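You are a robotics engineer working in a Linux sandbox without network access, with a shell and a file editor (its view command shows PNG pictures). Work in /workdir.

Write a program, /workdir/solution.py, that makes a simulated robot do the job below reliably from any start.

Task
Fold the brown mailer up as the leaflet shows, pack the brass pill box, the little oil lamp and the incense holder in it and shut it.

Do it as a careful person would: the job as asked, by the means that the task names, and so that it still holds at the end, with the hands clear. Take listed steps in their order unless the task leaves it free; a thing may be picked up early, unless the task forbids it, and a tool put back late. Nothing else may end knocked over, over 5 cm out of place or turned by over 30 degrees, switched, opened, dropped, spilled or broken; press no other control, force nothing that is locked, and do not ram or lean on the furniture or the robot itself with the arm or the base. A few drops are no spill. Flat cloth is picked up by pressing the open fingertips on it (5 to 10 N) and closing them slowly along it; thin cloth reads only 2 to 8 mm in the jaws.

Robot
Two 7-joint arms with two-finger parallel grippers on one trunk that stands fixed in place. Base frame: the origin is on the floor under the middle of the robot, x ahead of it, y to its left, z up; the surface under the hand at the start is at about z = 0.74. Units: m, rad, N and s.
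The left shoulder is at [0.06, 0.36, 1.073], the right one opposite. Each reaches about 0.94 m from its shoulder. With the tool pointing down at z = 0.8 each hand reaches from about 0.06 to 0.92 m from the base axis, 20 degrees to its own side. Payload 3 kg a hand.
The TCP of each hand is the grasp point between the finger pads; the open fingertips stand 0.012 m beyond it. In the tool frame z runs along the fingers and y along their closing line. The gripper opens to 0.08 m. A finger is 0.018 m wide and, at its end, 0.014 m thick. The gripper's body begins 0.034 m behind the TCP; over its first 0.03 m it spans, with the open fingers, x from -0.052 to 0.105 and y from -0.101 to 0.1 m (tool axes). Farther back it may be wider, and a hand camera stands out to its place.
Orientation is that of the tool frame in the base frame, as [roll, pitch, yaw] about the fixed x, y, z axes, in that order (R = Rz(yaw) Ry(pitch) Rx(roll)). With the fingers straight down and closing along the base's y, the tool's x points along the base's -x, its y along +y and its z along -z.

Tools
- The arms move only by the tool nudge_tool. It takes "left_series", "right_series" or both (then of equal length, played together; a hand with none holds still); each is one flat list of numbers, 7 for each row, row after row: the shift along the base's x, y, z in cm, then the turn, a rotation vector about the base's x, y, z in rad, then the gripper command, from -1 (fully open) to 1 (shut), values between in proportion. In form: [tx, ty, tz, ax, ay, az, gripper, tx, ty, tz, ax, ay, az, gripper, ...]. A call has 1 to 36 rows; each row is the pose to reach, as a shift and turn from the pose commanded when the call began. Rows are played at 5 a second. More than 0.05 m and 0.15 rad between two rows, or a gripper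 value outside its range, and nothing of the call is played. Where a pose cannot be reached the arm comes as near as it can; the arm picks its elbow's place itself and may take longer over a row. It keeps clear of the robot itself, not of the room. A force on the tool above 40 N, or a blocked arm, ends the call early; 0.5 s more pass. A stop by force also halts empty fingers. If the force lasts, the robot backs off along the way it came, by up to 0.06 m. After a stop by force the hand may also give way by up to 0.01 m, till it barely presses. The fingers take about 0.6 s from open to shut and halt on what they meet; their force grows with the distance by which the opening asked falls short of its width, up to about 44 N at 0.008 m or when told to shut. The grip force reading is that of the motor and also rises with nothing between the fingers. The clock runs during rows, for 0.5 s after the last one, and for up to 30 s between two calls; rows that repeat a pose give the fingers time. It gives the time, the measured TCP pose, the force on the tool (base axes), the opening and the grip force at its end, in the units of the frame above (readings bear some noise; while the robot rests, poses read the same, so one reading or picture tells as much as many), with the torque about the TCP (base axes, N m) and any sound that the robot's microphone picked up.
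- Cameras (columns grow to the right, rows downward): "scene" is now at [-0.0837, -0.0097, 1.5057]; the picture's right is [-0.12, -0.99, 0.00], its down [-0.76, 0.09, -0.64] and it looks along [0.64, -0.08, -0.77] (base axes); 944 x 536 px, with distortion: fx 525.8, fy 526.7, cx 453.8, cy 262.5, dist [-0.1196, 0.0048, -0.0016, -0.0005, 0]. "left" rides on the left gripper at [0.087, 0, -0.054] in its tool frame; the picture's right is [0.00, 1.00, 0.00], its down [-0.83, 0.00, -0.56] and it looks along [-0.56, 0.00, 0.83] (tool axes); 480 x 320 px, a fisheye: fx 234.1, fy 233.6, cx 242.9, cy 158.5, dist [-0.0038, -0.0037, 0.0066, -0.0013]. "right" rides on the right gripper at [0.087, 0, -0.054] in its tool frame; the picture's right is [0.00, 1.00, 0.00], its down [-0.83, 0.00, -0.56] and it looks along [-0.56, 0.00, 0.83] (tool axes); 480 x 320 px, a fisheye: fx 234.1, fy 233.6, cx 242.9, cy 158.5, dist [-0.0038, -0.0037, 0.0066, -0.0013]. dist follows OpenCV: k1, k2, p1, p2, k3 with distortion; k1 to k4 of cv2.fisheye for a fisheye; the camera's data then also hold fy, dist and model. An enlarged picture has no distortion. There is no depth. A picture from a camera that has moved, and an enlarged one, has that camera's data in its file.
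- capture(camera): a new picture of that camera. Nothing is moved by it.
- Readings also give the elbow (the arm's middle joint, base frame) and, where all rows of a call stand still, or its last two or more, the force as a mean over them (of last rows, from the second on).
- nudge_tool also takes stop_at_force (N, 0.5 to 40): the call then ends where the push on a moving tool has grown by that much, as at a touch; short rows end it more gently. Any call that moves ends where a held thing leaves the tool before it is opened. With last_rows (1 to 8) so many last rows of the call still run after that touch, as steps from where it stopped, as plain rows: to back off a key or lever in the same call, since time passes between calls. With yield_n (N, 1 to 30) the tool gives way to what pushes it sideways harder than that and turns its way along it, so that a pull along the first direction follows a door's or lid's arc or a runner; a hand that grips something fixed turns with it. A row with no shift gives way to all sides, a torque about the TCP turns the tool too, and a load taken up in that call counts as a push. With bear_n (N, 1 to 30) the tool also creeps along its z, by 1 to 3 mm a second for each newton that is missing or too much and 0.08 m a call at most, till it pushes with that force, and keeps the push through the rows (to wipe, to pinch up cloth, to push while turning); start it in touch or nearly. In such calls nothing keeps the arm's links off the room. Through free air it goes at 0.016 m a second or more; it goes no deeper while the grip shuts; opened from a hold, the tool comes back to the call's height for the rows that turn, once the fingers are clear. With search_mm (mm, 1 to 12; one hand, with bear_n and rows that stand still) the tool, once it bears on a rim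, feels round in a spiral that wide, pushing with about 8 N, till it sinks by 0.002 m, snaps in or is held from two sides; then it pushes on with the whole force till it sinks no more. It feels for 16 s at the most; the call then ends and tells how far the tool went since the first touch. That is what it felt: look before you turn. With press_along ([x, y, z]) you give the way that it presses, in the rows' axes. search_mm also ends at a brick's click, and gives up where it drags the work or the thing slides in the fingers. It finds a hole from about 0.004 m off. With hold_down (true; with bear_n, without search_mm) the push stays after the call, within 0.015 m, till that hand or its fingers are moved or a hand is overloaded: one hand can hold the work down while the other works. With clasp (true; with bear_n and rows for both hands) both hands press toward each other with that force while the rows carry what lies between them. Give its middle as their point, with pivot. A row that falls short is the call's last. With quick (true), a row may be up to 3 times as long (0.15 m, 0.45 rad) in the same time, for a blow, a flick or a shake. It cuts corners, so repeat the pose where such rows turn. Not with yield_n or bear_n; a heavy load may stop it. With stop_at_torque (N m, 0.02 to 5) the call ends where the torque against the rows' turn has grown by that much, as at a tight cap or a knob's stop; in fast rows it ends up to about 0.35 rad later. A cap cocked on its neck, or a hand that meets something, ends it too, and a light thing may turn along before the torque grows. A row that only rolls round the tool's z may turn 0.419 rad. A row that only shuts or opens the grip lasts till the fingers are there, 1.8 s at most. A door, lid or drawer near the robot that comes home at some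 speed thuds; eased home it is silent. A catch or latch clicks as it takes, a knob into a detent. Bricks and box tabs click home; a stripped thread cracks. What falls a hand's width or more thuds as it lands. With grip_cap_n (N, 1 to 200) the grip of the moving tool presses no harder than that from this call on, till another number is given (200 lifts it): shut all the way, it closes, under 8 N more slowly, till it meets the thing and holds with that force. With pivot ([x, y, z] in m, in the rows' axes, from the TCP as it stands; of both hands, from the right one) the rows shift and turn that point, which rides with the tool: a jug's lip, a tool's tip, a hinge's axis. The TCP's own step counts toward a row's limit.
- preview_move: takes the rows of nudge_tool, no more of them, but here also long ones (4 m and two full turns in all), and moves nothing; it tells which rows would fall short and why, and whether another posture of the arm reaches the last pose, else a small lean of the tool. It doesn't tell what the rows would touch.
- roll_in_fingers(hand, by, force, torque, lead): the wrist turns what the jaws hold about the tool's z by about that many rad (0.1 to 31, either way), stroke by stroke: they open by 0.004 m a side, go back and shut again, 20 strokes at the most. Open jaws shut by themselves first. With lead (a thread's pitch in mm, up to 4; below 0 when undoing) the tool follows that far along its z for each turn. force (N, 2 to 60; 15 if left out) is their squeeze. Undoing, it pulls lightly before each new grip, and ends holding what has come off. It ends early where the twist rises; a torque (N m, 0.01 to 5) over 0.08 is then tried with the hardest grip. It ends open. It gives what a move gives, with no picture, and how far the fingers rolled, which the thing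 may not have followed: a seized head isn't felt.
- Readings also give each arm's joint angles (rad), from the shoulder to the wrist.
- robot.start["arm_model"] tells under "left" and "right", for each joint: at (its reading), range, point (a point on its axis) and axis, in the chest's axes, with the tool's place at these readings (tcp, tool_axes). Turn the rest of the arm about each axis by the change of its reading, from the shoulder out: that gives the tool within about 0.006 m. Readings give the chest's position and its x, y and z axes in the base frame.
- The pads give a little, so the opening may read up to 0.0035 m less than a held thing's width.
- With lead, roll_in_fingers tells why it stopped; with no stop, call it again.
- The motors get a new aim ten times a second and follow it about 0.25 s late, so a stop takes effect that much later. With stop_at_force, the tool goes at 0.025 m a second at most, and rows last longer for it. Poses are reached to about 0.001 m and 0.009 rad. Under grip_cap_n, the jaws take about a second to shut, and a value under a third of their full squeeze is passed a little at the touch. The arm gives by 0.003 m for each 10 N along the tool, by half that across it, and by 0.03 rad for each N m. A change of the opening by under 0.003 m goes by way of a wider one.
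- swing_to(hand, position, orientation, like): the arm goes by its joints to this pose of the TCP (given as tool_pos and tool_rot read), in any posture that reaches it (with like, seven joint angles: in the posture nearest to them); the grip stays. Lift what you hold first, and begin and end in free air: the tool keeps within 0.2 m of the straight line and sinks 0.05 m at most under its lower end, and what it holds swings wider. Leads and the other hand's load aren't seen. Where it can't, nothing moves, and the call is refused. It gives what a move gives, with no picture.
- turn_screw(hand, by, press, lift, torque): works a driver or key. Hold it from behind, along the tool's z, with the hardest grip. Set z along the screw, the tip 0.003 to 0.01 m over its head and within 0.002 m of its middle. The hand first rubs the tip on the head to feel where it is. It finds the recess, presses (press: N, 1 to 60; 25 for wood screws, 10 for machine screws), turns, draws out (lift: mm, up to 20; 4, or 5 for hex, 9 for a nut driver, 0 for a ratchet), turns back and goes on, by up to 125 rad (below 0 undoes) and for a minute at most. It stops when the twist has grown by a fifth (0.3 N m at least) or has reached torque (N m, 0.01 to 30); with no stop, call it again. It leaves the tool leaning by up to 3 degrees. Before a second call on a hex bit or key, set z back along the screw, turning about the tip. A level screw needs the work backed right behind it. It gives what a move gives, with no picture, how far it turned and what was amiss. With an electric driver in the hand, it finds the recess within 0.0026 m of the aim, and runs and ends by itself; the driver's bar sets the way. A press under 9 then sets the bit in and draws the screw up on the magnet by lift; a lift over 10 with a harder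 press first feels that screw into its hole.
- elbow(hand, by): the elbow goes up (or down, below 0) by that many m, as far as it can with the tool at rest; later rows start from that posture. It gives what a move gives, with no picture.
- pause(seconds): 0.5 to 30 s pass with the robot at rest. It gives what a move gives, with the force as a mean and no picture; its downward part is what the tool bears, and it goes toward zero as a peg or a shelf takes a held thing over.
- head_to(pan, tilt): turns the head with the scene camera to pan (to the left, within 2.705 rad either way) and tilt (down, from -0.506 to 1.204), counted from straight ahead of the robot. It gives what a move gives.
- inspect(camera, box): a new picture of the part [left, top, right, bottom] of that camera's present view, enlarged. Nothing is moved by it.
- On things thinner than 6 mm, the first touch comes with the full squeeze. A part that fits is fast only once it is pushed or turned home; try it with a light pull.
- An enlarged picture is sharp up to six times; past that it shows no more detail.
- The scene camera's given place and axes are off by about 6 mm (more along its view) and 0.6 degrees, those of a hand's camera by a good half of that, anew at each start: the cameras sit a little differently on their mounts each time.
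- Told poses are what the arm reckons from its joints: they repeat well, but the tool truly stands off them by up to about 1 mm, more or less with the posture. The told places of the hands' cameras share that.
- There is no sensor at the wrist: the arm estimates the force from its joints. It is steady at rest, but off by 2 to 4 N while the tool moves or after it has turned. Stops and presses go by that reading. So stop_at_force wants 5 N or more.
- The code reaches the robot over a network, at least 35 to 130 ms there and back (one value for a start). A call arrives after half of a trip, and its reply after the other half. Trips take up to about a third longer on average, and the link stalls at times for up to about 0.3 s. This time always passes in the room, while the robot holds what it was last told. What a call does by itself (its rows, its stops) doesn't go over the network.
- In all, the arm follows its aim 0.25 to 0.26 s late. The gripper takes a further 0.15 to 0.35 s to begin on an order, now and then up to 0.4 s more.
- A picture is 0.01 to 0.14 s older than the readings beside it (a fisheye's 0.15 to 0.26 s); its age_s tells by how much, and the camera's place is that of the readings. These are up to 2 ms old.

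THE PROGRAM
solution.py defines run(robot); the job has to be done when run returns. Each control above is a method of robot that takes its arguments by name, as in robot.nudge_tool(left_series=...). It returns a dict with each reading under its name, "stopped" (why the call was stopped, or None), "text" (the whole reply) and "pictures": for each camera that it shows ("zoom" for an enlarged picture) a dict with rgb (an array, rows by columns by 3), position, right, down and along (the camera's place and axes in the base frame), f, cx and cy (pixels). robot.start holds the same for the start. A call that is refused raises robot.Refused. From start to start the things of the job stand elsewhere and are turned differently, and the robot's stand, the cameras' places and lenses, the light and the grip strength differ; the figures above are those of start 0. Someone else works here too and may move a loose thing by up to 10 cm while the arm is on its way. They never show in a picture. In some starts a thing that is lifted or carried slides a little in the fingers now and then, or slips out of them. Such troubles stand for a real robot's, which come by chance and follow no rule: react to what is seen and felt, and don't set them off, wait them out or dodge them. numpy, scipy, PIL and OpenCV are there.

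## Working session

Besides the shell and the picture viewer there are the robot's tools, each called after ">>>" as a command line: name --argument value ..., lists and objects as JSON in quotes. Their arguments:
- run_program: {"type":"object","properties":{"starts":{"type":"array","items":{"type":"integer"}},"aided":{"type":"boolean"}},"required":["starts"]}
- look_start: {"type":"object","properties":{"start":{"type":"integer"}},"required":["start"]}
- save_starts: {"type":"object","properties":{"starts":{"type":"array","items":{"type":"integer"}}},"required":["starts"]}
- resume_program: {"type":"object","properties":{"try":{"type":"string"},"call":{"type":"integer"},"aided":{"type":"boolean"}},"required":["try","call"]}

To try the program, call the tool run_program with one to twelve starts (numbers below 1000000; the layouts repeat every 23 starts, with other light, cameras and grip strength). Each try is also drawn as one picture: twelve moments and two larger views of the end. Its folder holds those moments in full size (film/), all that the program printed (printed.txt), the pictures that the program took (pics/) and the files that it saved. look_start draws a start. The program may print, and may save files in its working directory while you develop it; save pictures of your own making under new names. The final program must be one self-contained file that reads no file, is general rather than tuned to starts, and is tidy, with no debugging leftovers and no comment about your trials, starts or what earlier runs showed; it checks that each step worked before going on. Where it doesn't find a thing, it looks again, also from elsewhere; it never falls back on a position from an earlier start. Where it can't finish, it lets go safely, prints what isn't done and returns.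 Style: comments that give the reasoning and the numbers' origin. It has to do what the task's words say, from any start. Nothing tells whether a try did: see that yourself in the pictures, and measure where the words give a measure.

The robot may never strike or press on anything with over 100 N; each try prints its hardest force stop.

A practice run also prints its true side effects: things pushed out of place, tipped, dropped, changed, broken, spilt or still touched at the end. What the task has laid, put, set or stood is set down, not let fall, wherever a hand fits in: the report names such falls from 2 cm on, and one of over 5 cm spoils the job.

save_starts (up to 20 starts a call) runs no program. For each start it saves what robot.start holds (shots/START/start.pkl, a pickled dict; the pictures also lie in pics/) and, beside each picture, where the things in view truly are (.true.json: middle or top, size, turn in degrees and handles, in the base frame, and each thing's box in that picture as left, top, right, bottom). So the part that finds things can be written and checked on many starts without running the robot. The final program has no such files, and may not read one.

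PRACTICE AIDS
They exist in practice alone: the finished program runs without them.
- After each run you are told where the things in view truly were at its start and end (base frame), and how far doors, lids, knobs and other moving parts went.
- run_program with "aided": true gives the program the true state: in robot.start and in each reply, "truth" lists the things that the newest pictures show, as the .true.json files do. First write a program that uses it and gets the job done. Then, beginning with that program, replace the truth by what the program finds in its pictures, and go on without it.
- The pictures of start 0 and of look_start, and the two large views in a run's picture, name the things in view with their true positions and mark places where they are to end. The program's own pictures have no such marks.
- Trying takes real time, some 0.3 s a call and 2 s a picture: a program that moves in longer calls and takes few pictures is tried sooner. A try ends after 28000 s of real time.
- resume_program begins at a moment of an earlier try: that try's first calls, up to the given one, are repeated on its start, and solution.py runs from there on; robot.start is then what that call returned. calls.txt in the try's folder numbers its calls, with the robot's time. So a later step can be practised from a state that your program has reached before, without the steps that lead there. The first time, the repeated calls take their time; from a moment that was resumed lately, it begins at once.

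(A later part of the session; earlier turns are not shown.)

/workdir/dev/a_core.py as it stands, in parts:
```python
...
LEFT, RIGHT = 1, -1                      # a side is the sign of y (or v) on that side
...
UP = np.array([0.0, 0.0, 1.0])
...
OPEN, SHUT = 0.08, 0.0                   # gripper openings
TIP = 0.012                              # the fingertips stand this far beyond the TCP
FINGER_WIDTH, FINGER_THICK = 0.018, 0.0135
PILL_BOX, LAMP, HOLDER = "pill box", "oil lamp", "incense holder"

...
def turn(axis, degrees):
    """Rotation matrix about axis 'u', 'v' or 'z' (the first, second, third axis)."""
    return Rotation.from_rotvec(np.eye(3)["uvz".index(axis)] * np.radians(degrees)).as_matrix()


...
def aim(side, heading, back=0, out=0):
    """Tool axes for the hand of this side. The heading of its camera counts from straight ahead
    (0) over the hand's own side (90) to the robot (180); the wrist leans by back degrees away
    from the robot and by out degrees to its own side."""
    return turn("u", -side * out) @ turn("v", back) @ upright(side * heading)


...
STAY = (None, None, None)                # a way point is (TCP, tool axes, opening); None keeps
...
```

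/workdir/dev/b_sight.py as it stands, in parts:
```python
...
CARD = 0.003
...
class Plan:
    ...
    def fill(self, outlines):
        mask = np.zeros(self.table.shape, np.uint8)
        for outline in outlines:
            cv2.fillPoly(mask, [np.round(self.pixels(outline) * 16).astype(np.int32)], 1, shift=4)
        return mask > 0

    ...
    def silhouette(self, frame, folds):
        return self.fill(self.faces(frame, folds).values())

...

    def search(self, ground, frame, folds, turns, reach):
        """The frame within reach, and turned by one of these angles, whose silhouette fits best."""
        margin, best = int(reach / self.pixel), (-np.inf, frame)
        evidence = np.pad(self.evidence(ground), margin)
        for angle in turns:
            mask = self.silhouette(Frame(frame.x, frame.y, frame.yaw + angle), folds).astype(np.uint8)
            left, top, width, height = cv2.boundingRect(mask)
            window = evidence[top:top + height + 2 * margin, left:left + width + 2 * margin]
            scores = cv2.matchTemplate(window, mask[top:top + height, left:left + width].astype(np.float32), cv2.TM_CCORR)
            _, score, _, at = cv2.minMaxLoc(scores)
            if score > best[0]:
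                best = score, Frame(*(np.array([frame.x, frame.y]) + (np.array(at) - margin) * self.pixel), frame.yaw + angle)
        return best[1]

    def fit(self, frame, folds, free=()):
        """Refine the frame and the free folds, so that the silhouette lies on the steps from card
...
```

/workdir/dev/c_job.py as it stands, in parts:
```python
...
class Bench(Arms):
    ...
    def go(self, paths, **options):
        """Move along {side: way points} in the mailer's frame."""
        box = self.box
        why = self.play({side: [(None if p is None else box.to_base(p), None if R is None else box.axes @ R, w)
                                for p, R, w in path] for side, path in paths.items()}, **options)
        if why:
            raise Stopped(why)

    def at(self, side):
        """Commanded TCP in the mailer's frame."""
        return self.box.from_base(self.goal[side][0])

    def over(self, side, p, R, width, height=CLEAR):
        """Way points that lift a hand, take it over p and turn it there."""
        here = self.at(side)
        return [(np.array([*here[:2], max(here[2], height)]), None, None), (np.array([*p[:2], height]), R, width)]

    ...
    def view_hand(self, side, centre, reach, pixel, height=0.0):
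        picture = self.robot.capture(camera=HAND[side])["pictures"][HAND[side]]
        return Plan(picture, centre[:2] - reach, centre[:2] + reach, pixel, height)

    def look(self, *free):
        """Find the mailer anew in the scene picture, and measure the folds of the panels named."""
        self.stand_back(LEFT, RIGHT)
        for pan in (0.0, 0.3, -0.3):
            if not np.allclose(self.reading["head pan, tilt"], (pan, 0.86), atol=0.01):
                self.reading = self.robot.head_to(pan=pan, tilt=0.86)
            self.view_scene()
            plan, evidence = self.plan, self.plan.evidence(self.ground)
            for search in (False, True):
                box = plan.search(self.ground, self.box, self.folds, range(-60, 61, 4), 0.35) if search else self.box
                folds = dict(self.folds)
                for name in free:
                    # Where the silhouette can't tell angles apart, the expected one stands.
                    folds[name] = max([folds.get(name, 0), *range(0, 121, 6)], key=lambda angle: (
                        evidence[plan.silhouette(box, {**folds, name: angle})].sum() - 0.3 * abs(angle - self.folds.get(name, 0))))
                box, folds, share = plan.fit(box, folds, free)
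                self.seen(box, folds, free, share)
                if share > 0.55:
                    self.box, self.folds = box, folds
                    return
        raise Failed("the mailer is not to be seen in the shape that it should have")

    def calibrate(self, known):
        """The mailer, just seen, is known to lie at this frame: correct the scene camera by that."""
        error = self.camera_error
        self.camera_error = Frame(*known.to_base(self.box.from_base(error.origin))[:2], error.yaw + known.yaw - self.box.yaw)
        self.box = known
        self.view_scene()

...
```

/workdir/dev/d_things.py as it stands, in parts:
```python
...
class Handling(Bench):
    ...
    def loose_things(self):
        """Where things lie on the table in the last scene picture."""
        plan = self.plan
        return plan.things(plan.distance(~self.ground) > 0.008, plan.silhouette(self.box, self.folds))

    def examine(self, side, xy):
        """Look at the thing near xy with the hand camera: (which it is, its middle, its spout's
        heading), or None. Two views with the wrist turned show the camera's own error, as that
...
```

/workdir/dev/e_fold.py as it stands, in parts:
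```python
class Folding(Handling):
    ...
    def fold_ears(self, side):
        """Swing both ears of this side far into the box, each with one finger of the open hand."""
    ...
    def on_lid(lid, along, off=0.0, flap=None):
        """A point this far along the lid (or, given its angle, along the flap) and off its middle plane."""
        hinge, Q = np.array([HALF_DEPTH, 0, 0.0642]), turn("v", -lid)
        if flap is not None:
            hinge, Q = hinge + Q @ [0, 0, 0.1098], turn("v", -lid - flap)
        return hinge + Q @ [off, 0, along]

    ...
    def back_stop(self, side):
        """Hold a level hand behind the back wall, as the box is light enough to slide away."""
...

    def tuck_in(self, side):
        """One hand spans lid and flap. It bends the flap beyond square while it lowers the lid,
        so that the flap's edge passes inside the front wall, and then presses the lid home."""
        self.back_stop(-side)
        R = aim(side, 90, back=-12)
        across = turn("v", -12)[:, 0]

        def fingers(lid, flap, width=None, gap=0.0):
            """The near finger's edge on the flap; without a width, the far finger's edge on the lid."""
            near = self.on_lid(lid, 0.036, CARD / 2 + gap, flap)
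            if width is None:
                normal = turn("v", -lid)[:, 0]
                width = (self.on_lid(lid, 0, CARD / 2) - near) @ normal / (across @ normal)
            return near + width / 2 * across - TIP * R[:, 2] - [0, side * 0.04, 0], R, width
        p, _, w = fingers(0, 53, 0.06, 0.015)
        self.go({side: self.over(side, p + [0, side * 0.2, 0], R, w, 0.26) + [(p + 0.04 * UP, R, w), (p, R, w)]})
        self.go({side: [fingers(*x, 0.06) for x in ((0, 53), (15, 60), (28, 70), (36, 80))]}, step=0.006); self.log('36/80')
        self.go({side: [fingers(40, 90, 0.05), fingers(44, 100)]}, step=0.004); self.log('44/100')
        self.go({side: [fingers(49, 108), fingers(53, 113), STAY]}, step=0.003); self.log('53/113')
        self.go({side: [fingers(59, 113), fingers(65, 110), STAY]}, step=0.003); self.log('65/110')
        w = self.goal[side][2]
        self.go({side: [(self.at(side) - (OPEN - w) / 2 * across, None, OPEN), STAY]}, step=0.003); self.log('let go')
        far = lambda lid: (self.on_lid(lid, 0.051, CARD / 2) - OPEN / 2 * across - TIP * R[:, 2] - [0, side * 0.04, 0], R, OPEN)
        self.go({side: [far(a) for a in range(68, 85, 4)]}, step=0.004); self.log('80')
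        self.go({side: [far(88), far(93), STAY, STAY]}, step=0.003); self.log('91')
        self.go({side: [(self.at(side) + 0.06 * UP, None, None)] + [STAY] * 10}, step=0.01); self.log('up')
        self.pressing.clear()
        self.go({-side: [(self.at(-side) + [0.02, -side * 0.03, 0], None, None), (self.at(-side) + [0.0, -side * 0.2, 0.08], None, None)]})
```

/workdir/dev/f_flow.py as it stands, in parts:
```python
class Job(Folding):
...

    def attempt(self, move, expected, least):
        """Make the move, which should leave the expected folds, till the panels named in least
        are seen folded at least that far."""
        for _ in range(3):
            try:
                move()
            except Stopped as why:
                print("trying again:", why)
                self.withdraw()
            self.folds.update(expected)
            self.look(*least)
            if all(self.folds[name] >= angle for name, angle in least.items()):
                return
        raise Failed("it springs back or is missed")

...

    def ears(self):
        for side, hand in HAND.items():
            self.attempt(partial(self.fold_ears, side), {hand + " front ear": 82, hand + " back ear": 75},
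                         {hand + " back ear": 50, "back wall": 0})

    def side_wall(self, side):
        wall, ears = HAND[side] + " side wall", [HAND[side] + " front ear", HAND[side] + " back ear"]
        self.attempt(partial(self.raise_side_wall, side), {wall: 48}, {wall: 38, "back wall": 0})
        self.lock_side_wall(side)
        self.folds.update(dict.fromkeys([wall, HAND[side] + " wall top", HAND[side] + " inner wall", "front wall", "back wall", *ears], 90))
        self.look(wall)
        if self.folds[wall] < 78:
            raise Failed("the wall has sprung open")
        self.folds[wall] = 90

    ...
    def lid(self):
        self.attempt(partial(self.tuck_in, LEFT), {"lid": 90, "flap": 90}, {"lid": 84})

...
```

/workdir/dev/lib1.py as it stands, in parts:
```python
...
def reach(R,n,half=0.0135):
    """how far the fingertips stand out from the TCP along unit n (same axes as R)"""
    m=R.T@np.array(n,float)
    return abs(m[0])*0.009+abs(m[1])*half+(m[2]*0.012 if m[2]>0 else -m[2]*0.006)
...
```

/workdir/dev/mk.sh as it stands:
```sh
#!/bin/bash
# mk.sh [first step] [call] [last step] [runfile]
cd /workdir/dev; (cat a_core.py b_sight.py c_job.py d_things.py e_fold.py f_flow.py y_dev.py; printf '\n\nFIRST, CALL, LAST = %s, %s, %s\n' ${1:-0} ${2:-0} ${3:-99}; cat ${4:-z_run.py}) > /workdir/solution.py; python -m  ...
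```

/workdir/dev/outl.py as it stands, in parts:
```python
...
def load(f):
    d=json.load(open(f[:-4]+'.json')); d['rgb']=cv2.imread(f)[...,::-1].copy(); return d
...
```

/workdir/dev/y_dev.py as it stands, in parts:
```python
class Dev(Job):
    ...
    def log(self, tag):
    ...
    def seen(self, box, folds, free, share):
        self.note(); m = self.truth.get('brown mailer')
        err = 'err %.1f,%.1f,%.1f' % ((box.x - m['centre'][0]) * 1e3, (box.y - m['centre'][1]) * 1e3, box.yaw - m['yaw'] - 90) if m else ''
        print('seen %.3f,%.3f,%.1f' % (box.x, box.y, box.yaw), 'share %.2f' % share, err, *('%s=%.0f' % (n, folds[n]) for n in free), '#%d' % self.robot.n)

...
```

```bash
cd /workdir
cat runs/042*/printed.txt | tail -14; ls runs/053*/pics | tail -12; ls runs/053*/; sed -n '299,316p' runs/053*/calls.txt
```

```text
w | l e0,1,1 F-4,0,7 w3 r e-0,-1,-1 F1,-2,-3 w0 | box -2,1,1 y0 t0 bw=90 fw=90 llw=94 lwt=83 lid=-2 rbe=90 riw=91 rlw=156 row=90 rwt=88
w rest | l e0,1,1 F-4,1,6 w3 r e-0,0,-0 F2,-1,-2 w0 | box -1,0,1 y0 t0 bw=90 lbe=90 liw=96 llw=94 lwt=83 rbe=90 rlw=93 row=90 rwt=88
f90 | l e0,-0,2 F-4,-4,7 w2 r e-0,-0,-0 F3,-0,-2 w0 | box 2,0,1 y-1 t0 bw=90 fw=90 lbe=90 lfe=90 liw=96 llw=94 low=90 lwt=83 rlw=93 tf=90
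f rest | l e0,-1,-0 F-3,-6,-2 w16 r e-0,-0,-0 F3,1,-2 w0 | box 2,0,1 y0 t0 lbe=90 liw=96 llw=94 low=90 lwt=83 rbe=90 riw=91 rlw=93 row=90 rwt=88 tf=52
backstop | l e0,-1,-0 F-3,-6,-2 w16 r e0,-1,-0 F3,2,-3 w0 | box 0,0,1 y0 t0 bw=90 fw=90 llw=94 rbe=90 rfe=90 riw=91 rlw=93 row=90 rwt=88 tf=52
36/80 | l e-0,-1,1 F-1,-2,5 w60 r e-0,-0,-0 F2,1,-2 w0 | box 0,0,1 y0 t0 bw=91 fw=90 llw=94 lid=36 rbe=90 rfe=90 riw=91 rlw=93 row=90 rwt=88 tf=79
44/100 | l e-0,-2,0 F-3,-3,7 w44 r e0,-0,-0 F3,1,-1 w0 | box 2,0,1 y0 t0 bw=91 fw=90 llw=94 lid=43 rbe=90 rfe=90 riw=91 rlw=93 row=90 rwt=88 tf=98
53/113 | l e1,-1,1 F-3,-1,6 w49 r e0,-0,-0 F2,1,-1 w0 | box 1,0,1 y0 t0 bw=91 fw=90 llw=94 lid=50 rbe=90 rfe=90 riw=91 rlw=93 row=90 rwt=88 tf=111
65/110 | l e0,-1,2 F-4,1,6 w60 r e-0,-0,-0 F3,1,-2 w0 | box 1,0,1 y0 t0 bw=91 fw=90 llw=94 lid=62 rbe=90 rfe=90 riw=91 rlw=93 row=90 rwt=88 tf=109
let go | l e1,-0,1 F1,0,6 w80 r e-0,-0,-0 F2,0,-1 w0 | box -1,0,1 y0 t0 bw=91 fw=90 llw=94 lid=61 rbe=90 rfe=90 riw=91 rlw=92 row=90 rwt=88 tf=106
80 | l e0,-1,0 F-0,0,4 w80 r e1,1,-1 F1,1,-2 w0 | box -28,12,1 y-6 t0 bw=91 fw=89 llw=94 lwt=83 lid=73 rbe=90 rfe=90 riw=91 rlw=92 row=90 rwt=88 tf=102
91 | l e1,-1,1 F-3,1,6 w80 r e1,1,-0 F2,1,-2 w0 | box -28,12,1 y-6 t0 bw=91 fw=89 lfe=90 llw=94 lid=90 rbe=90 rfe=90 riw=91 rlw=92 row=90 rwt=88 tf=90
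up | l e0,-1,-0 F-2,-2,-0 w80 r e1,1,-1 F2,1,-2 w0 | box -28,12,1 y-6 t0 bw=91 fw=89 llw=94 lwt=83 lid=90 rbe=90 rfe=90 riw=91 rlw=92 row=90 rwt=88 tf=90
end | l e1,-1,0 F-2,-1,2 w80 r e1,1,-1 F2,1,-1 w0 | box -28,12,1 y-6 t0 lbe=90 lfe=90 liw=96 llw=94 low=90 lwt=83 rbe=90 rfe=90 riw=91 rlw=92 row=90 rwt=88
303_left.json
303_left.png
315_scene.json
315_scene.png
326_scene.json
326_scene.png
337_scene.json
337_scene.png
344_scene.json
344_scene.png
357_scene.json
357_scene.png
calls.txt
film
film.png
pics
printed.txt
solution.py
299 790.0 s nudge_tool
300 794.2 s nudge_tool
301 794.4 s capture
302 801.0 s nudge_tool
303 806.3 s nudge_tool
304 810.9 s nudge_tool
305 813.9 s nudge_tool
306 816.6 s nudge_tool
307 819.0 s nudge_tool
308 820.7 s nudge_tool
309 822.3 s nudge_tool
310 824.1 s nudge_tool
311 828.1 s nudge_tool
312 830.4 s nudge_tool
313 835.0 s nudge_tool
314 835.1 s capture
```

View /workdir/runs/053_start17/film.png

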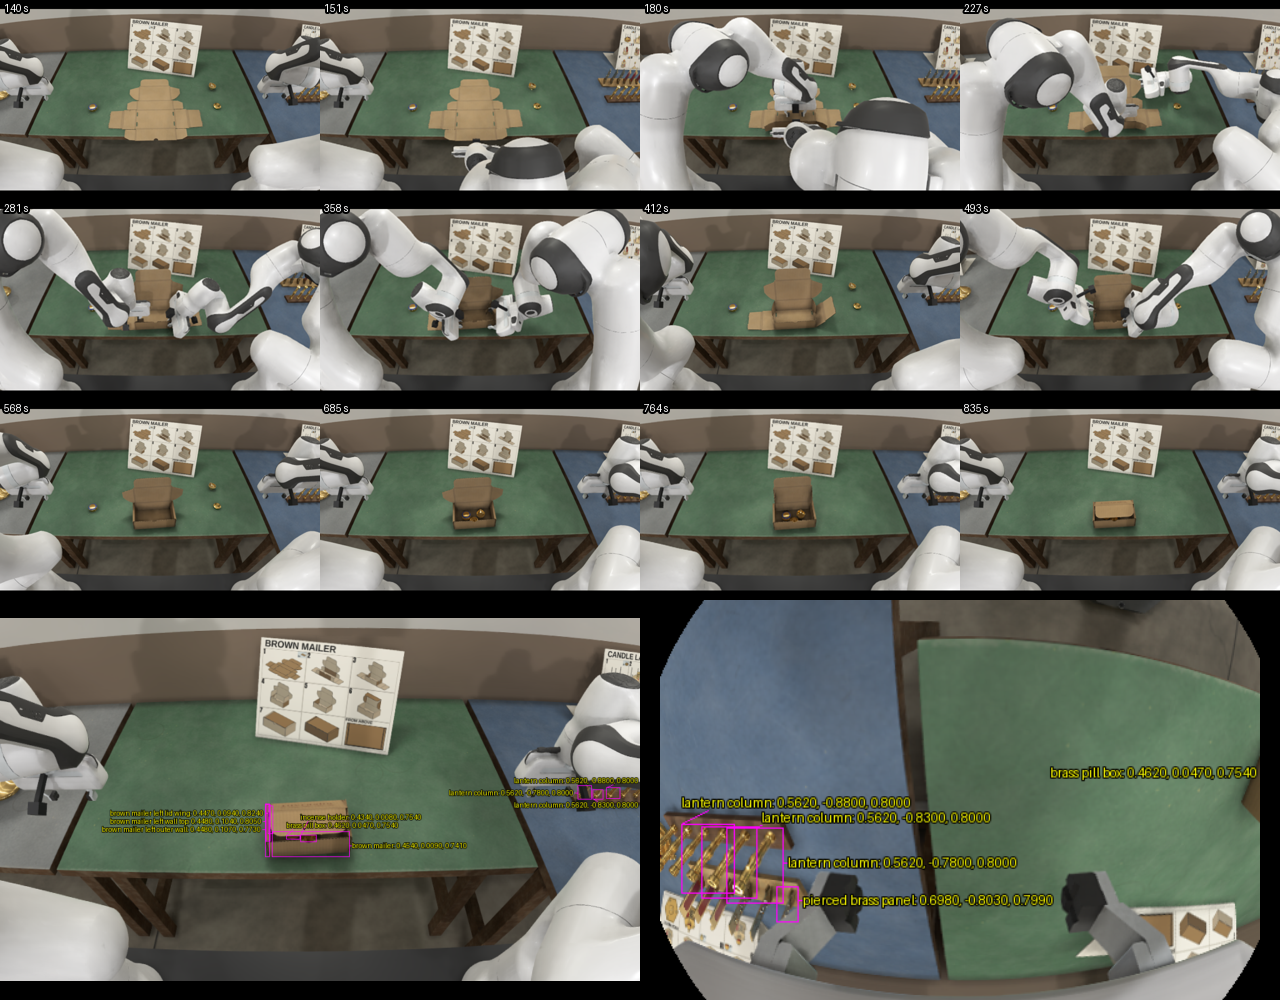

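```bash
cd /workdir/dev; python - <<'EOF'
s=open('e_fold.py').read()
a=s.index("    def tuck_in(self, side):")
s=s[:a]+'''    def tuck_in(self, side):
        """One hand spans lid and flap. It bends the flap beyond square while it lowers the lid,
        so that the flap's edge passes inside the front wall, and then presses the lid home."""
        R = aim(side, 90, back=-12)
        across, shift = turn("v", -12)[:, 0], -TIP * R[:, 2] - [0, side * 0.04, 0]

        def span(lid, flap, width=None, gap=0.0):
            """The near finger's edge on the flap; without a width, the far finger's edge on the lid."""
            near = self.on_lid(lid, 0.036, CARD / 2 + gap, flap)
            if width is None:
                normal = turn("v", -lid)[:, 0]
                width = (self.on_lid(lid, 0, CARD / 2) - near) @ normal / (across @ normal)
            return near + width / 2 * across + shift, R, width

        def push(lid):
            """The far finger on one and the same spot of the lid: sliding would drag the box."""
            return self.on_lid(lid, 0.051, CARD / 2) - OPEN / 2 * across + shift, R, OPEN
        self.back_stop(-side)
        lid, flap = self.folds.get("lid", 0), self.folds["flap"]
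        # With its flap outside, the lid springs back to 60 degrees or less.
        tucked = lid > 66
        p, _, width = push(lid - 10) if tucked else span(lid, flap, 0.06, 0.015)
        self.go({side: self.over(side, p + [0, side * 0.2, 0], R, width, 0.26) + [(p + 0.04 * UP, R, width), (p, R, width)]})
        if not tucked:
            way = ((lid, flap), (15, 60), (28, 70), (36, 80)) if lid < 20 else ((lid, flap), (lid - 4, flap + 10), (42, 80))
            self.go({side: [span(*angles, 0.06) for angles in way]}, step=0.006); self.log('36/80')
            self.go({side: [span(40, 90, 0.05), span(44, 102)]}, step=0.004); self.log('44/102')
            self.go({side: [span(48, 113), span(51, 121), STAY]}, step=0.003); self.log('51/121')
            self.go({side: [span(58, 121), span(66, 117), STAY]}, step=0.003); self.log('66/117')
            width = self.goal[side][2]
            self.go({side: [(self.at(side) - (OPEN - width) / 2 * across, None, OPEN), STAY]}, step=0.003); self.log('let go')
        # The last degrees beyond shut are the arm's give under the 10 to 15 N that the flap's friction takes.
        self.go({side: [push(angle) for angle in range(int(max(lid - 5, 68)), 93, 4)] + [push(95), STAY, STAY]}, step=0.003); self.log('95')
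        self.go({side: [(self.at(side) + 0.06 * UP, None, None)]}, step=0.01); self.log('up')
        self.pressing.clear()
        self.go({-side: [(self.at(-side) + [0.02, -side * 0.03, 0], None, None), (self.at(-side) + [0.0, -side * 0.2, 0.08], None, None)]})
'''
open('e_fold.py','w').write(s)

s=open('b_sight.py').read()
s=s.replace('''    def search(self, ground''','''    def best_folds(self, ground, frame, folds, names):
        """The folds with those named set, in turn, to the angles whose silhouette fits best.
        Where the silhouette can't tell angles apart, the given one stands."""
        evidence = self.evidence(ground)
        for name in names:
            given = folds.get(name, 0)
            tries = [{**folds, name: angle} for angle in (given, *range(-12, 97, 6))]
            folds = max(tries, key=lambda f: evidence[self.silhouette(frame, f)].sum() - abs(f[name] - given))
        return folds

    def search(self, ground''')
open('b_sight.py','w').write(s)

s=open('c_job.py').read()
a=s.index("            plan, evidence = self.plan")
b=s.index("                self.seen(box")
s=s[:a]+'''            plan = self.plan
            for search in (False, True):
                box = plan.search(self.ground, self.box, self.folds, range(-60, 61, 4), 0.35) if search else self.box
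                box, folds, share = plan.fit(box, plan.best_folds(self.ground, box, self.folds, free), free)
'''+s[b:]
s=s.replace('''    def calibrate(''','''    def look_from_left(self, *names):
        """Measure folds that the scene camera sees only against other card."""
        R = aim(LEFT, 90, out=30)
        p = np.array([0.03, 0.25, 0.28]) - R @ HAND_CAMERA
        self.go({LEFT: self.over(LEFT, p + [-0.05, 0.1, 0], R, OPEN, p[2]) + [(p, R, OPEN), STAY, STAY]})
        plan = self.view_hand(LEFT, self.box.origin, 0.45, 0.002)
        self.folds = plan.best_folds(plan.fill([self.table_top]), self.box, self.folds, names)
        self.log('from left ' + str({n: self.folds[n] for n in names}))

    def calibrate(''')
open('c_job.py','w').write(s)
s=open('a_core.py').read()
s=s.replace("PILL_BOX, LAMP, HOLDER =","HAND_CAMERA = np.array([0.087, 0, -0.054])   # in the tool frame\nPILL_BOX, LAMP, HOLDER =")
open('a_core.py','w').write(s)

s=open('f_flow.py').read()
s=s.replace('''    def attempt(self, move, expected, least):
        """Make the move, which should leave the expected folds, till the panels named in least
        are seen folded at least that far."""''','''    def attempt(self, move, expected, least, from_left=()):
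        """Make the move, which should leave the expected folds, till the panels named in least
        are seen folded at least that far; those in from_left need the view from the side."""''')
s=s.replace('''            self.look(*least)
''','''            self.look(*(name for name in least if name not in from_left))
            if from_left:
                self.look_from_left(*from_left)
''')
a=s.index("    def ears(self):")
b=s.index("    def side_wall(")
s=s[:a]+'''    def ears(self):
        def both_sides():
            self.fold_ears(LEFT)
            self.fold_ears(RIGHT)
        front, back = (["left " + ear, "right " + ear] for ear in ("front ear", "back ear"))
        self.attempt(both_sides, dict.fromkeys(front + back, 80), {"back wall": 55, **dict.fromkeys(front + back, 50)}, front)

'''+s[b:]
s=s.replace('''{"lid": 90, "flap": 90}, {"lid": 84})''','''{"lid": 90, "flap": 60}, {"lid": 87}, ["lid"])''')
open('f_flow.py','w').write(s)
EOF
grep -n "" ../runs/042*/calls.txt | sed -n '1,3p;150,175p' | cut -c1-60
```

```text
1:1 3.2 s nudge_tool
2:2 5.5 s nudge_tool
3:3 8.4 s nudge_tool
150:150 496.0 s nudge_tool
151:151 499.3 s nudge_tool
152:152 507.2 s nudge_tool
153:153 509.0 s nudge_tool
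154:154 511.5 s nudge_tool
155:155 513.0 s nudge_tool
156:156 516.8 s nudge_tool
157:157 525.4 s nudge_tool
158:158 528.0 s nudge_tool
159:159 535.9 s nudge_tool
160:160 540.4 s nudge_tool
161:161 544.8 s nudge_tool
162:162 545.0 s capture
163:163 545.1 s inspect
164:164 549.8 s nudge_tool
165:165 557.6 s nudge_tool
166:166 558.7 s nudge_tool
167:167 563.3 s nudge_tool
168:168 566.1 s nudge_tool
169:169 568.9 s nudge_tool
170:170 571.9 s nudge_tool
171:171 573.5 s nudge_tool
172:172 573.7 s capture
173:173 573.8 s inspect
174:174 576.9 s nudge_tool
175:175 580.3 s nudge_tool
```

```bash
cd /workdir/dev; sed -i 's/{"lid": 90, "flap": 60}/{"lid": 90, "flap": 90}/' f_flow.py; sed -i 's/lid, flap = self.folds.get("lid", 0), self.folds\["flap"\]/lid, flap = self.folds.get("lid", 0), min(self.folds["flap"], 62)/' e_fold.py; ./mk.sh; python - <<'EOF'
import sys,pickle
sys.path.insert(0,'/workdir')
import importlib,solution as S
print(S.Job)
EOF
```

```text
<class 'solution.Job'>
```

>>> run_program --starts '[0,7,21]' --aided true

```text
start 0: the program ran to its end; ended at 873 s after 298 calls; force stops 1, the hardest at 40 N; side effects: none; picture: runs/054_start0/film.png
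truly, at the start (base frame, m): brown mailer middle [0.576, -0.053, 0.741], turned -120.0 degrees; brass pill box middle [0.589, 0.255, 0.751], turned 118.0 degrees; brown mailer inside top [0.58, -0.055, 0.743], turned -120.0 degrees; little oil lamp middle [0.495, -0.425, 0.75], turned -58.0 degrees; incense holder middle [0.576, -0.482, 0.751], turned 134.0 degrees; brown mailer front wall middle [0.5, -0.01, 0.741], turned to 0.0 degrees (shut 90.0, open 0.0); brown mailer right inner wall middle [0.478, -0.226, 0.741], turned to 0.0 degrees (shut 90.0, open 0.0); brown mailer right front ear middle [0.442, -0.115, 0.741], turned to -0.0 degrees (shut 90.0, open 0.0); brown mailer right back ear middle [0.592, -0.2, 0.741], turned to 0.0 degrees (shut 90.0, open 0.0); brown mailer right wall top middle [0.495, -0.197, 0.741], turned to 0.0 degrees (shut 90.0, open 0.0); brown mailer left front ear middle [0.56, 0.094, 0.741], turned to -0.0 degrees (shut 90.0, open 0.0); brown mailer right lid wing middle [0.674, -0.235, 0.741], turned to 0.0 degrees (shut 90.0, open 0.0); brown mailer right outer wall middle [0.512, -0.166, 0.741], turned to -0.0 degrees (shut 90.0, open 0.0); brown mailer left outer wall middle [0.64, 0.06, 0.741], turned to -0.0 degrees (shut 90.0, open 0.0); brown mailer left wall top middle [0.658, 0.09, 0.741], turned to 0.0 degrees (shut 90.0, open 0.0); brown mailer back wall middle [0.653, -0.097, 0.741], turned to -0.0 degrees (shut 90.0, open 0.0)
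truly, at the end (base frame, m): brown mailer left wall top middle [0.484, 0.097, 0.805], turned to 84.9 degrees (shut 90.0, open 0.0); brown mailer left lid wing middle [0.486, 0.088, 0.779], turned to 92.7 degrees (shut 90.0, open 0.0); brown mailer left outer wall middle [0.484, 0.1, 0.773], turned to 89.6 degrees (shut 90.0, open 0.0); brown mailer left inner wall middle [0.484, 0.093, 0.774], turned to 94.4 degrees (shut 90.0, open 0.0); brown mailer lid middle [0.493, 0.002, 0.802], turned to 91.3 degrees (shut 90.0, open 0.0); brown mailer back wall middle [0.548, 0.007, 0.773], turned to 91.1 degrees (shut 90.0, open 0.0); brown mailer front wall middle [0.436, -0.003, 0.773], turned to 89.2 degrees (shut 90.0, open 0.0); brown mailer right wall top middle [0.5, -0.093, 0.805], turned to 87.7 degrees (shut 90.0, open 0.0); brown mailer right inner wall middle [0.5, -0.089, 0.774], turned to 91.6 degrees (shut 90.0, open 0.0); brown mailer right outer wall middle [0.501, -0.096, 0.773], turned to 89.6 degrees (shut 90.0, open 0.0); lantern column middle [0.612, -0.88, 0.8], turned -90.0 degrees
truly, parts that move: brown mailer front wall turns from 90 (shut) to 0 (open) degrees: 0 at the start, 0 to 152.1 on the way, 89.2 at the end; brown mailer right inner wall turns from 90 (shut) to 0 (open) degrees: 0 at the start, 0 to 111.8 on the way, 91.6 at the end; brown mailer right front ear turns from 90 (shut) to 0 (open) degrees: -0 at the start, -48.8 to 138.8 on the way, 89.5 at the end; brown mailer right back ear turns from 90 (shut) to 0 (open) degrees: 0 at the start, -1.8 to 129 on the way, 89.5 at the end; brown mailer right wall top turns from 90 (shut) to 0 (open) degrees: 0 at the start, -0.1 to 98.9 on the way, 87.7 at the end; brown mailer left front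 ear turns from 90 (shut) to 0 (open) degrees: -0 at the start, -48.8 to 141.1 on the way, 89.5 at the end; brown mailer right lid wing turns from 90 (shut) to 0 (open) degrees: 0 at the start, 0 to 156.7 on the way, 92.7 at the end; brown mailer right outer wall turns from 90 (shut) to 0 (open) degrees: -0 at the start, -0 to 90.4 on the way, 89.6 at the end
0.327] cam [3.6, -1.0] err [-0.1, 0.2]
gripped pill box | l F2,0,0 w43 r F0,0,1 w80 | box 0,0 y0  #225
down | l F0,-1,0 w43 r F-1,-1,1 w80 | box 0,0 y0  #229
seen 0.496,0.005,4.2 share 0.99 err -0.4,0.7,0.2 #234
== the wings #234
wing | l F-2,2,2 w0 r F-3,-5,3 w2 | box -2,-3 y1  llw=157 tf=0 #240
seen 0.494,0.003,5.1 share 0.99 err -0.2,-0.3,0.1 left wing=97 lid=-1 #244
wing | l F6,2,-1 w2 r F-2,1,1 w0 | box -3,1 y0  llw=93 lid=-1 rlw=157 #250
seen 0.491,0.003,5.4 share 1.00 err 0.1,-0.4,0.4 right wing=95 lid=-1 #254
== the flap #254
f90 | l F0,1,4 w2 r F-1,1,1 w80 | box 4,0 y0  lid=3 rlw=93 tf=88 #258
f rest | l F0,1,-1 w16 r F-1,0,-1 w80 | box 4,0 y0  lid=1 tf=51 #259
seen 0.495,0.003,5.6 share 0.99 err 0.1,-0.3,0.6 flap=68 lid=-1 #261
== shutting the lid #261
backstop | l F3,-1,-1 w80 r F0,2,2 w0 | box 0,0 y-1  #262
36/80 | l F4,-1,0 w60 r F-1,1,3 w0 | box 0,0 y-1  lid=37 tf=76 #264
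44/102 | l F3,1,-1 w44 r F0,2,2 w0 | box 2,0 y0  lid=45 tf=97 #265
51/121 | l F3,0,-1 w41 r F-2,2,2 w0 | box 1,1 y0  lid=50 tf=121 #266
66/117 | l F2,2,4 w58 r F0,2,1 w0 | box 2,1 y0  lid=62 tf=114 #267
let go | l F8,1,0 w80 r F0,1,2 w0 | box -1,0 y-1  tf=96 #268
95 | l F4,4,12 w80 r F-1,2,2 w0 | box -3,1 y-1  fw=91 lid=85 tf=60 #269
up | l F5,0,-4 w80 r F-1,2,2 w0 | box -2,0 y-1  lid=55 tf=66 #270
seen 0.493,0.004,5.7 share 1.00 err 0.1,0.6,0.7 #273
from left {'lid': 48} | l F4,1,-5 w80 r F-1,1,0 w80 | box 0,-1 y-1  lid=46 #275
backstop | l F4,0,-3 w80 r F0,1,2 w0 | box 0,-1 y-1  #276
36/80 | l F3,0,-2 w60 r F2,2,3 w0 | box 1,0 y-1  tf=70 #278
44/102 | l F3,0,-1 w44 r F3,2,3 w0 | box 2,-1 y0  lid=49 tf=96 #279
51/121 | l F-1,2,0 w44 r F5,2,3 w0 | box 2,-1 y0  lid=56 tf=119 #280
66/117 | l F3,1,-4 w67 r F2,2,4 w0 | box 2,-1 y0  lid=64 tf=109 #281
let go | l F7,0,-6 w80 r F0,3,4 w0 | box 1,-1 y-1  tf=106 #282
95 | l F7,0,3 w80 r F0,2,3 w0 | box -1,-1 y-1  fw=89 lid=91 tf=88 #283
up | l F5,1,-5 w80 r F0,1,3 w0 | box -1,-1 y-1  #284
seen 0.493,0.003,5.6 share 0.99 err 1.0,1.1,0.6 #287
from left {'lid': 84} | l F5,-1,-3 w80 r F0,0,0 w80 | box -1,-1 y-1  #289
backstop | l F4,0,-3 w80 r F0,2,2 w0 | box -1,-1 y-1  #290
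95 | l F6,1,0 w80 r F-1,3,2 w0 | box -1,-1 y-1  #292
up | l F6,0,-5 w80 r F0,2,2 w0 | box -1,-1 y-1  #293
seen 0.493,0.003,5.6 share 0.99 err 1.1,0.9,0.6 #296
from left {'lid': 84} | l F5,0,-4 w80 r F-1,1,-1 w80 | box -1,-1 y-1  #298
FAILED shutting the lid it springs back or is missed #298 ['attempt:1030']
failed | l F5,0,-4 w80 r F-1,1,-1 w80 | box -1,-1 y-1  #298

start 7: the program ran to its end; ended at 283 s after 111 calls; force stops 0; side effects: none; picture: runs/054_start7/film.png
truly, at the start (base frame, m): brown mailer middle [0.472, -0.102, 0.741], turned -98.0 degrees; brass pill box middle [0.478, 0.19, 0.751], turned 78.0 degrees; brown mailer inside top [0.476, -0.103, 0.743], turned -98.0 degrees; little oil lamp middle [0.499, -0.505, 0.75], turned -98.0 degrees; incense holder middle [0.653, -0.318, 0.751], turned 59.0 degrees; brown mailer left outer wall middle [0.49, 0.026, 0.741], turned to -0.0 degrees (shut 90.0, open 0.0); brown mailer left back ear middle [0.575, 0.004, 0.741], turned to 0.0 degrees (shut 90.0, open 0.0); brown mailer left wall top middle [0.495, 0.061, 0.741], turned to 0.0 degrees (shut 90.0, open 0.0); brown mailer left inner wall middle [0.5, 0.095, 0.741], turned to 0.0 degrees (shut 90.0, open 0.0); brown mailer left front ear middle [0.403, 0.029, 0.741], turned to -0.0 degrees (shut 90.0, open 0.0); brown mailer back wall middle [0.559, -0.115, 0.741], turned to -0.0 degrees (shut 90.0, open 0.0); brown mailer left lid wing middle [0.66, -0.018, 0.741], turned to 0.0 degrees (shut 90.0, open 0.0); brown mailer front wall middle [0.385, -0.09, 0.741], turned to 0.0 degrees (shut 90.0, open 0.0); brown mailer lid middle [0.645, -0.127, 0.741], turned to -0.0 degrees (shut 90.0, open 0.0); brown mailer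 right inner wall middle [0.444, -0.3, 0.741], turned to 0.0 degrees (shut 90.0, open 0.0); brown mailer right wall top middle [0.449, -0.266, 0.741], turned to 0.0 degrees (shut 90.0, open 0.0)
truly, at the end (base frame, m): brown mailer middle [0.445, 0.001, 0.741], turned -90.0 degrees; brass pill box middle [0.512, 0.331, 0.751], turned 78.0 degrees; brown mailer inside top [0.449, 0.001, 0.743], turned -90.0 degrees; little oil lamp middle [0.499, -0.505, 0.75], turned -98.0 degrees; incense holder middle [0.654, -0.344, 0.751], turned 59.0 degrees; brown mailer right front ear middle [0.379, -0.117, 0.771], turned to -18.2 degrees (shut 90.0, open 0.0); brown mailer right wall top middle [0.444, -0.164, 0.742], turned to 0.0 degrees (shut 90.0, open 0.0); brown mailer right inner wall middle [0.444, -0.198, 0.742], turned to -0.0 degrees (shut 90.0, open 0.0); brown mailer right outer wall middle [0.444, -0.129, 0.742], turned to 0.2 degrees (shut 90.0, open 0.0); brown mailer right lid wing middle [0.526, -0.109, 0.857], turned to 6.6 degrees (shut 90.0, open 0.0); brown mailer left inner wall middle [0.446, 0.2, 0.742], turned to 0.5 degrees (shut 90.0, open 0.0); brown mailer right back ear middle [0.509, -0.119, 0.771], turned to -1.3 degrees (shut 90.0, open 0.0); brown mailer left lid wing middle [0.529, 0.111, 0.857], turned to 1.3 degrees (shut 90.0, open 0.0); brown mailer left wall top middle [0.445, 0.166, 0.742], turned to -0.6 degrees (shut 90.0, open 0.0); brown mailer front wall middle [0.388, 0.001, 0.773], turned to 88.4 degrees (shut 90.0, open 0.0); brown mailer left front ear middle [0.413, 0.1, 0.772], turned to 80.3 degrees (shut 90.0, open 0.0)
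truly, parts that move: brown mailer left outer wall turns from 90 (shut) to 0 (open) degrees: -0 at the start, -0 to 2 on the way, 0.1 at the end; brown mailer left back ear turns from 90 (shut) to 0 (open) degrees: 0 at the start, -1.5 to 127.4 on the way, 74.8 at the end; brown mailer left wall top turns from 90 (shut) to 0 (open) degrees: 0 at the start, -0.6 to 0.7 on the way, -0.6 at the end; brown mailer left inner wall turns from 90 (shut) to 0 (open) degrees: 0 at the start, 0 to 0.7 on the way, 0.5 at the end; brown mailer left front ear turns from 90 (shut) to 0 (open) degrees: -0 at the start, -38.4 to 137.1 on the way, 80.3 at the end; brown mailer back wall turns from 90 (shut) to 0 (open) degrees: -0 at the start, -0 to 93.5 on the way, 88.2 at the end; brown mailer left lid wing turns from 90 (shut) to 0 (open) degrees: 0 at the start, 0 to 1.3 on the way, 1.3 at the end; brown mailer front wall turns from 90 (shut) to 0 (open) degrees: 0 at the start, 0 to 149.5 on the way, 88.4 at the end
== lining up the blank #0
seen 0.600,-0.016,5.5 share 0.06 err 128.5,85.9,13.5 #3
seen 0.468,-0.102,-7.1 share 0.89 err -3.8,0.1,0.9 #3
exam incense holder True [0.653, -0.318] cam [0.6, -3.4] err [-0.5, 0.2]
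gripped incense holder | l F1,0,2 w80 r F0,1,1 w39 | box 4,0 y-1  #10
seen 0.468,-0.102,-7.1 share 0.89 err -3.8,0.3,0.9 #18
exam pill box True [0.478, 0.19] cam [-2.2, -0.8] err [0.3, -0.4]
gripped pill box | l F2,-1,2 w44 r F2,0,0 w78 | box 4,0 y-1  #25
seen 0.468,-0.102,-7.1 share 0.89 err -3.8,0.3,0.9 #33
seen 0.470,-0.104,-8.2 share 0.43 err -1.6,-2.2,-0.2 #35
z [np.float64(1.8), np.float64(2.0)] | l F2,2,1 w0 r F2,-3,1 w0 | box 0,0 y-1  #39
seen 0.433,-0.001,1.5 share 0.78 err -6.0,-0.8,0.5 #42
seen 0.438,-0.005,0.3 share 0.34 err -0.6,-5.2,-0.7 #45
z [np.float64(1.8), np.float64(1.5)] | l F2,3,-1 w0 r F-3,-4,1 w0 | box -1,0 y1  #49
seen 0.444,0.000,1.5 share 0.79 err 0.6,0.0,0.5 #52
seen 0.443,-0.005,0.7 share 0.36 err 0.3,-5.3,-0.3 #55
z [np.float64(1.8), np.float64(1.5)] | l F3,4,-1 w0 r F0,-5,0 w0 | box 0,0 y1  #59
seen 0.446,0.000,-0.5 share 0.78 err 0.7,0.1,-0.5 #62
== the front wall #63
over | l F5,1,10 w60 r F-8,0,15 w60 | box 2,-1 y1  fw=150 lfe=-38 rfe=-38 #70
seen 0.447,-0.001,-0.7 share 0.99 err 0.9,0.5,-0.7 front wall=80 #75
== the back wall #75
peg | l F3,2,0 w3 r F1,0,6 w0 | box -1,1 y1 t17 fw=106 lfe=-18 rfe=-18 rlw=4 #81
100 | l F2,4,15 w60 r F4,-2,8 w0 | box -2,2 y2  bw=94 fw=88 lfe=-16 lid=7 rlw=15 #85
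over | l F-4,1,22 w74 r F1,1,10 w0 | box -3,2 y1  rlw=11 #91
seen 0.445,0.003,-0.4 share 0.88 err 0.6,0.7,-0.4 back wall=80 #95
== the ears #95
fe | l F3,1,0 w80 r F2,-1,0 w3 | box 0,-2 y0  fw=90 lfe=137 #101
be | l F0,2,1 w80 r F1,-3,0 w3 | box 1,-3 y-1  bw=88 lbe=127 lfe=80 #105
trying again: a pose is out of reach
FAILED the ears a pose is out of reach #111 ['attempt:1025', 'look:457', 'stand_back:430', 'go:416']
failed | l F1,0,1 w80 r F4,1,-4 w70 | box 0,-2 y0  fw=88 rlw=7 #111

start 21: the program ran to its end; ended at 208 s after 113 calls; force stops 0; side effects: none; picture: runs/054_start21/film.png
truly, at the start (base frame, m): brown mailer middle [0.596, -0.064, 0.741], turned -66.0 degrees; brass pill box middle [0.777, 0.247, 0.751], turned -5.0 degrees; brown mailer inside top [0.599, -0.063, 0.743], turned -66.0 degrees; little oil lamp middle [0.757, -0.176, 0.75], turned -39.0 degrees; incense holder middle [0.841, -0.16, 0.751], turned -106.0 degrees; brown mailer left inner wall middle [0.516, 0.118, 0.741], turned to 0.0 degrees (shut 90.0, open 0.0); brown mailer left wall top middle [0.53, 0.087, 0.741], turned to 0.0 degrees (shut 90.0, open 0.0); brown mailer left back ear middle [0.627, 0.08, 0.741], turned to 0.0 degrees (shut 90.0, open 0.0); brown mailer left outer wall middle [0.544, 0.055, 0.741], turned to -0.0 degrees (shut 90.0, open 0.0); brown mailer left lid wing middle [0.712, 0.106, 0.741], turned to 0.0 degrees (shut 90.0, open 0.0); brown mailer left front ear middle [0.468, 0.011, 0.741], turned to -0.0 degrees (shut 90.0, open 0.0); brown mailer back wall middle [0.677, -0.029, 0.741], turned to -0.0 degrees (shut 90.0, open 0.0); brown mailer lid middle [0.756, 0.005, 0.741], turned to -0.0 degrees (shut 90.0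, open 0.0); brown mailer right front ear middle [0.564, -0.209, 0.741], turned to -0.0 degrees (shut 90.0, open 0.0); brown mailer right inner wall middle [0.675, -0.247, 0.741], turned to 0.0 degrees (shut 90.0, open 0.0); brown mailer right wall top middle [0.662, -0.216, 0.741], turned to 0.0 degrees (shut 90.0, open 0.0)
truly, at the end (base frame, m): brown mailer middle [0.596, -0.064, 0.741], turned -66.0 degrees; brass pill box middle [0.778, 0.331, 0.751], turned -5.0 degrees; brown mailer inside top [0.599, -0.063, 0.743], turned -66.0 degrees; little oil lamp middle [0.765, -0.326, 0.75], turned -70.0 degrees; incense holder middle [0.841, -0.16, 0.751], turned -106.0 degrees; lantern column middle [0.662, -0.78, 0.8], turned -90.0 degrees; brown mailer right front ear middle [0.564, -0.209, 0.741], turned to -0.0 degrees (shut 90.0, open 0.0); lantern column middle [0.662, -0.83, 0.8], turned -90.0 degrees; brown mailer right inner wall middle [0.675, -0.247, 0.741], turned to 0.0 degrees (shut 90.0, open 0.0); brown mailer right wall top middle [0.662, -0.216, 0.741], turned to 0.0 degrees (shut 90.0, open 0.0)
truly, parts that move: brown mailer left inner wall turns from 90 (shut) to 0 (open) degrees: 0 at the start, 0 to 0 on the way, 0 at the end; brown mailer left wall top turns from 90 (shut) to 0 (open) degrees: 0 at the start, 0 to 0 on the way, 0 at the end; brown mailer left back ear turns from 90 (shut) to 0 (open) degrees: 0 at the start, 0 to 0 on the way, 0 at the end; brown mailer left outer wall turns from 90 (shut) to 0 (open) degrees: -0 at the start, -0 to -0 on the way, -0 at the end; brown mailer left lid wing turns from 90 (shut) to 0 (open) degrees: 0 at the start, 0 to 0 on the way, 0 at the end; brown mailer left front ear turns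 from 90 (shut) to 0 (open) degrees: -0 at the start, -0 to -0 on the way, -0 at the end; brown mailer back wall turns from 90 (shut) to 0 (open) degrees: -0 at the start, -0 to -0 on the way, -0 at the end; brown mailer lid turns from 90 (shut) to 0 (open) degrees: -0 at the start, -0 to -0 on the way, -0 at the end
== lining up the blank #0
seen 0.590,0.005,6.3 share 0.16 err -6.1,69.1,-17.7 #3
seen 0.596,-0.064,23.9 share 0.84 err -0.2,0.1,-0.1 #3
exam pill box True [0.777, 0.247] cam [-3.2, -1.1] err [0.5, -0.3]
gripped pill box | l F-1,-1,1 w44 r F0,-1,3 w80 | box 0,0 y0  #10
seen 0.596,-0.064,24.0 share 0.84 err -0.3,0.0,-0.0 #18
exam oil lamp True [0.757, -0.176] cam [-2.0, 3.1] err [-0.4, -0.2]
gripped oil lamp | l F-1,-1,1 w80 r F0,-1,0 w41 | box 0,0 y0  #25
seen 0.596,-0.064,23.9 share 0.85 err -0.1,0.1,-0.1 #33
exam incense holder True [0.839, -0.16] cam [-1.3, 1.2] err [-1.7, 0.1]
trying again: a pose is out of reach
seen 0.596,-0.064,23.9 share 0.84 err -0.4,0.2,-0.1 #43
exam incense holder True [0.84, -0.16] cam [-1.7, 1.2] err [-1.2, -0.1]
trying again: a pose is out of reach
seen 0.596,-0.064,24.0 share 0.85 err -0.2,-0.1,-0.0 #53
exam incense holder True [0.84, -0.16] cam [-1.8, 1.2] err [-1.3, 0.0]
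trying again: a pose is out of reach
seen 0.596,-0.064,24.0 share 0.84 err -0.0,-0.0,-0.0 #63
exam incense holder True [0.84, -0.161] cam [-2.1, 2.1] err [-0.7, -0.7]
trying again: a pose is out of reach
seen 0.595,-0.064,24.0 share 0.86 err -0.5,-0.4,-0.0 #73
exam incense holder True [0.84, -0.16] cam [-1.9, 0.9] err [-1.1, 0.3]
trying again: a pose is out of reach
seen 0.596,-0.065,24.0 share 0.82 err -0.2,-0.6,0.0 #83
exam incense holder True [0.84, -0.16] cam [-1.9, 1.4] err [-1.3, -0.2]
trying again: a pose is out of reach
seen 0.596,-0.064,23.9 share 0.84 err -0.1,0.1,-0.1 #93
exam incense holder True [0.84, -0.16] cam [-1.5, 1.6] err [-1.3, -0.4]
trying again: a pose is out of reach
seen 0.596,-0.064,23.9 share 0.84 err 0.1,0.1,-0.1 #103
exam incense holder True [0.84, -0.16] cam [-1.7, 1.3] err [-1.2, -0.1]
trying again: a pose is out of reach
seen 0.597,-0.065,24.0 share 0.83 err 0.6,-0.8,0.0 #113
FAILED lining up the blank a thing is still in the way #113 ['line_up:708', 'make_room:634']
failed | l F-2,0,3 w80 r F0,1,2 w79 | box 0,1 y0  #113
```

```bash
cd /workdir; for r in runs/05[456]*; do echo "#### $r"; grep -E "^(==|FAILED|trying|from left|end|Trace|.*Error)" $r/printed.txt | cut -c1-200 | tr '\n' ';' ; echo; done
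```

```text
#### runs/054_start0
== lining up the blank #0;== the front wall #38;== the back wall #72;== the ears #92;from left {'left front ear': 80, 'right front ear': 80} | l F2,0,-2 w80 r F-1,-2,1 w80 | box -1,0 y-1  bw=75 lid=1 #120;== the right wall #120;== the left wall #151;== packing #182;== the wings #234;== the flap #254;== shutting the lid #261;from left {'lid': 48} | l F4,1,-5 w80 r F-1,1,0 w80 | box 0,-1 y-1  lid=46 #275;from left {'lid': 84} | l F5,-1,-3 w80 r F0,0,0 w80 | box -1,-1 y-1  #289;from left {'lid': 84} | l F5,0,-4 w80 r F-1,1,-1 w80 | box -1,-1 y-1  #298;FAILED shutting the lid it springs back or is missed #298 ['attempt:1030'];
#### runs/054_start21
== lining up the blank #0;trying again: a pose is out of reach;trying again: a pose is out of reach;trying again: a pose is out of reach;trying again: a pose is out of reach;trying again: a pose is out of reach;trying again: a pose is out of reach;trying again: a pose is out of reach;trying again: a pose is out of reach;FAILED lining up the blank a thing is still in the way #113 ['line_up:708', 'make_room:634'];
#### runs/054_start7
== lining up the blank #0;== the front wall #63;== the back wall #75;== the ears #95;trying again: a pose is out of reach;FAILED the ears a pose is out of reach #111 ['attempt:1025', 'look:457', 'stand_back:430', 'go:416'];
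```

```bash
cd /workdir
tail -8 runs/054_start7/calls.txt; python - <<'EOF'
import json,glob,numpy as np
out=[]
for s in range(23):
    f=glob.glob(f'shots/{s}/pics/*scene.true.json')[0]; T=json.load(open(f)); T=T if isinstance(T,list) else T.get('things',T)
    for t in T:
        if any(k in t['name'] for k in ('pill','lamp','holder')):
            x,y=t['centre'][:2]; out.append((round(np.hypot(x-.06,abs(y)-.36),2),s,t['name'][-6:],x,y))
print(sorted(out)[-8:]); print(sorted(out)[:4]); print(sorted(out,key=lambda o:-abs(o[4]))[:4])
EOF
```

```text
104 267.1 s nudge_tool
105 270.7 s nudge_tool
106 273.3 s nudge_tool
107 276.7 s nudge_tool
108 278.6 s nudge_tool
109 280.2 s nudge_tool
110 282.0 s nudge_tool
111 282.9 s nudge_tool
[(np.float64(0.71), 20, 'l lamp', 0.762, -0.427), (np.float64(0.72), 1, 'll box', 0.74, 0.131), (np.float64(0.72), 21, 'l lamp', 0.757, -0.176), (np.float64(0.73), 21, 'll box', 0.777, 0.247), (np.float64(0.74), 18, 'l lamp', 0.795, -0.253), (np.float64(0.75), 9, 'holder', 0.791, -0.204), (np.float64(0.76), 8, 'l lamp', 0.819, -0.299), (np.float64(0.81), 21, 'holder', 0.841, -0.16)]
[(np.float64(0.39), 17, 'holder', 0.405, -0.184), (np.float64(0.4), 10, 'holder', 0.388, -0.138), (np.float64(0.4), 10, 'l lamp', 0.454, -0.278), (np.float64(0.42), 4, 'l lamp', 0.476, -0.382)]
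[(np.float64(0.46), 7, 'l lamp', 0.499, -0.505), (np.float64(0.48), 13, 'l lamp', 0.523, -0.503), (np.float64(0.61), 18, 'll box', 0.651, 0.501), (np.float64(0.45), 15, 'll box', 0.493, 0.496)]
```

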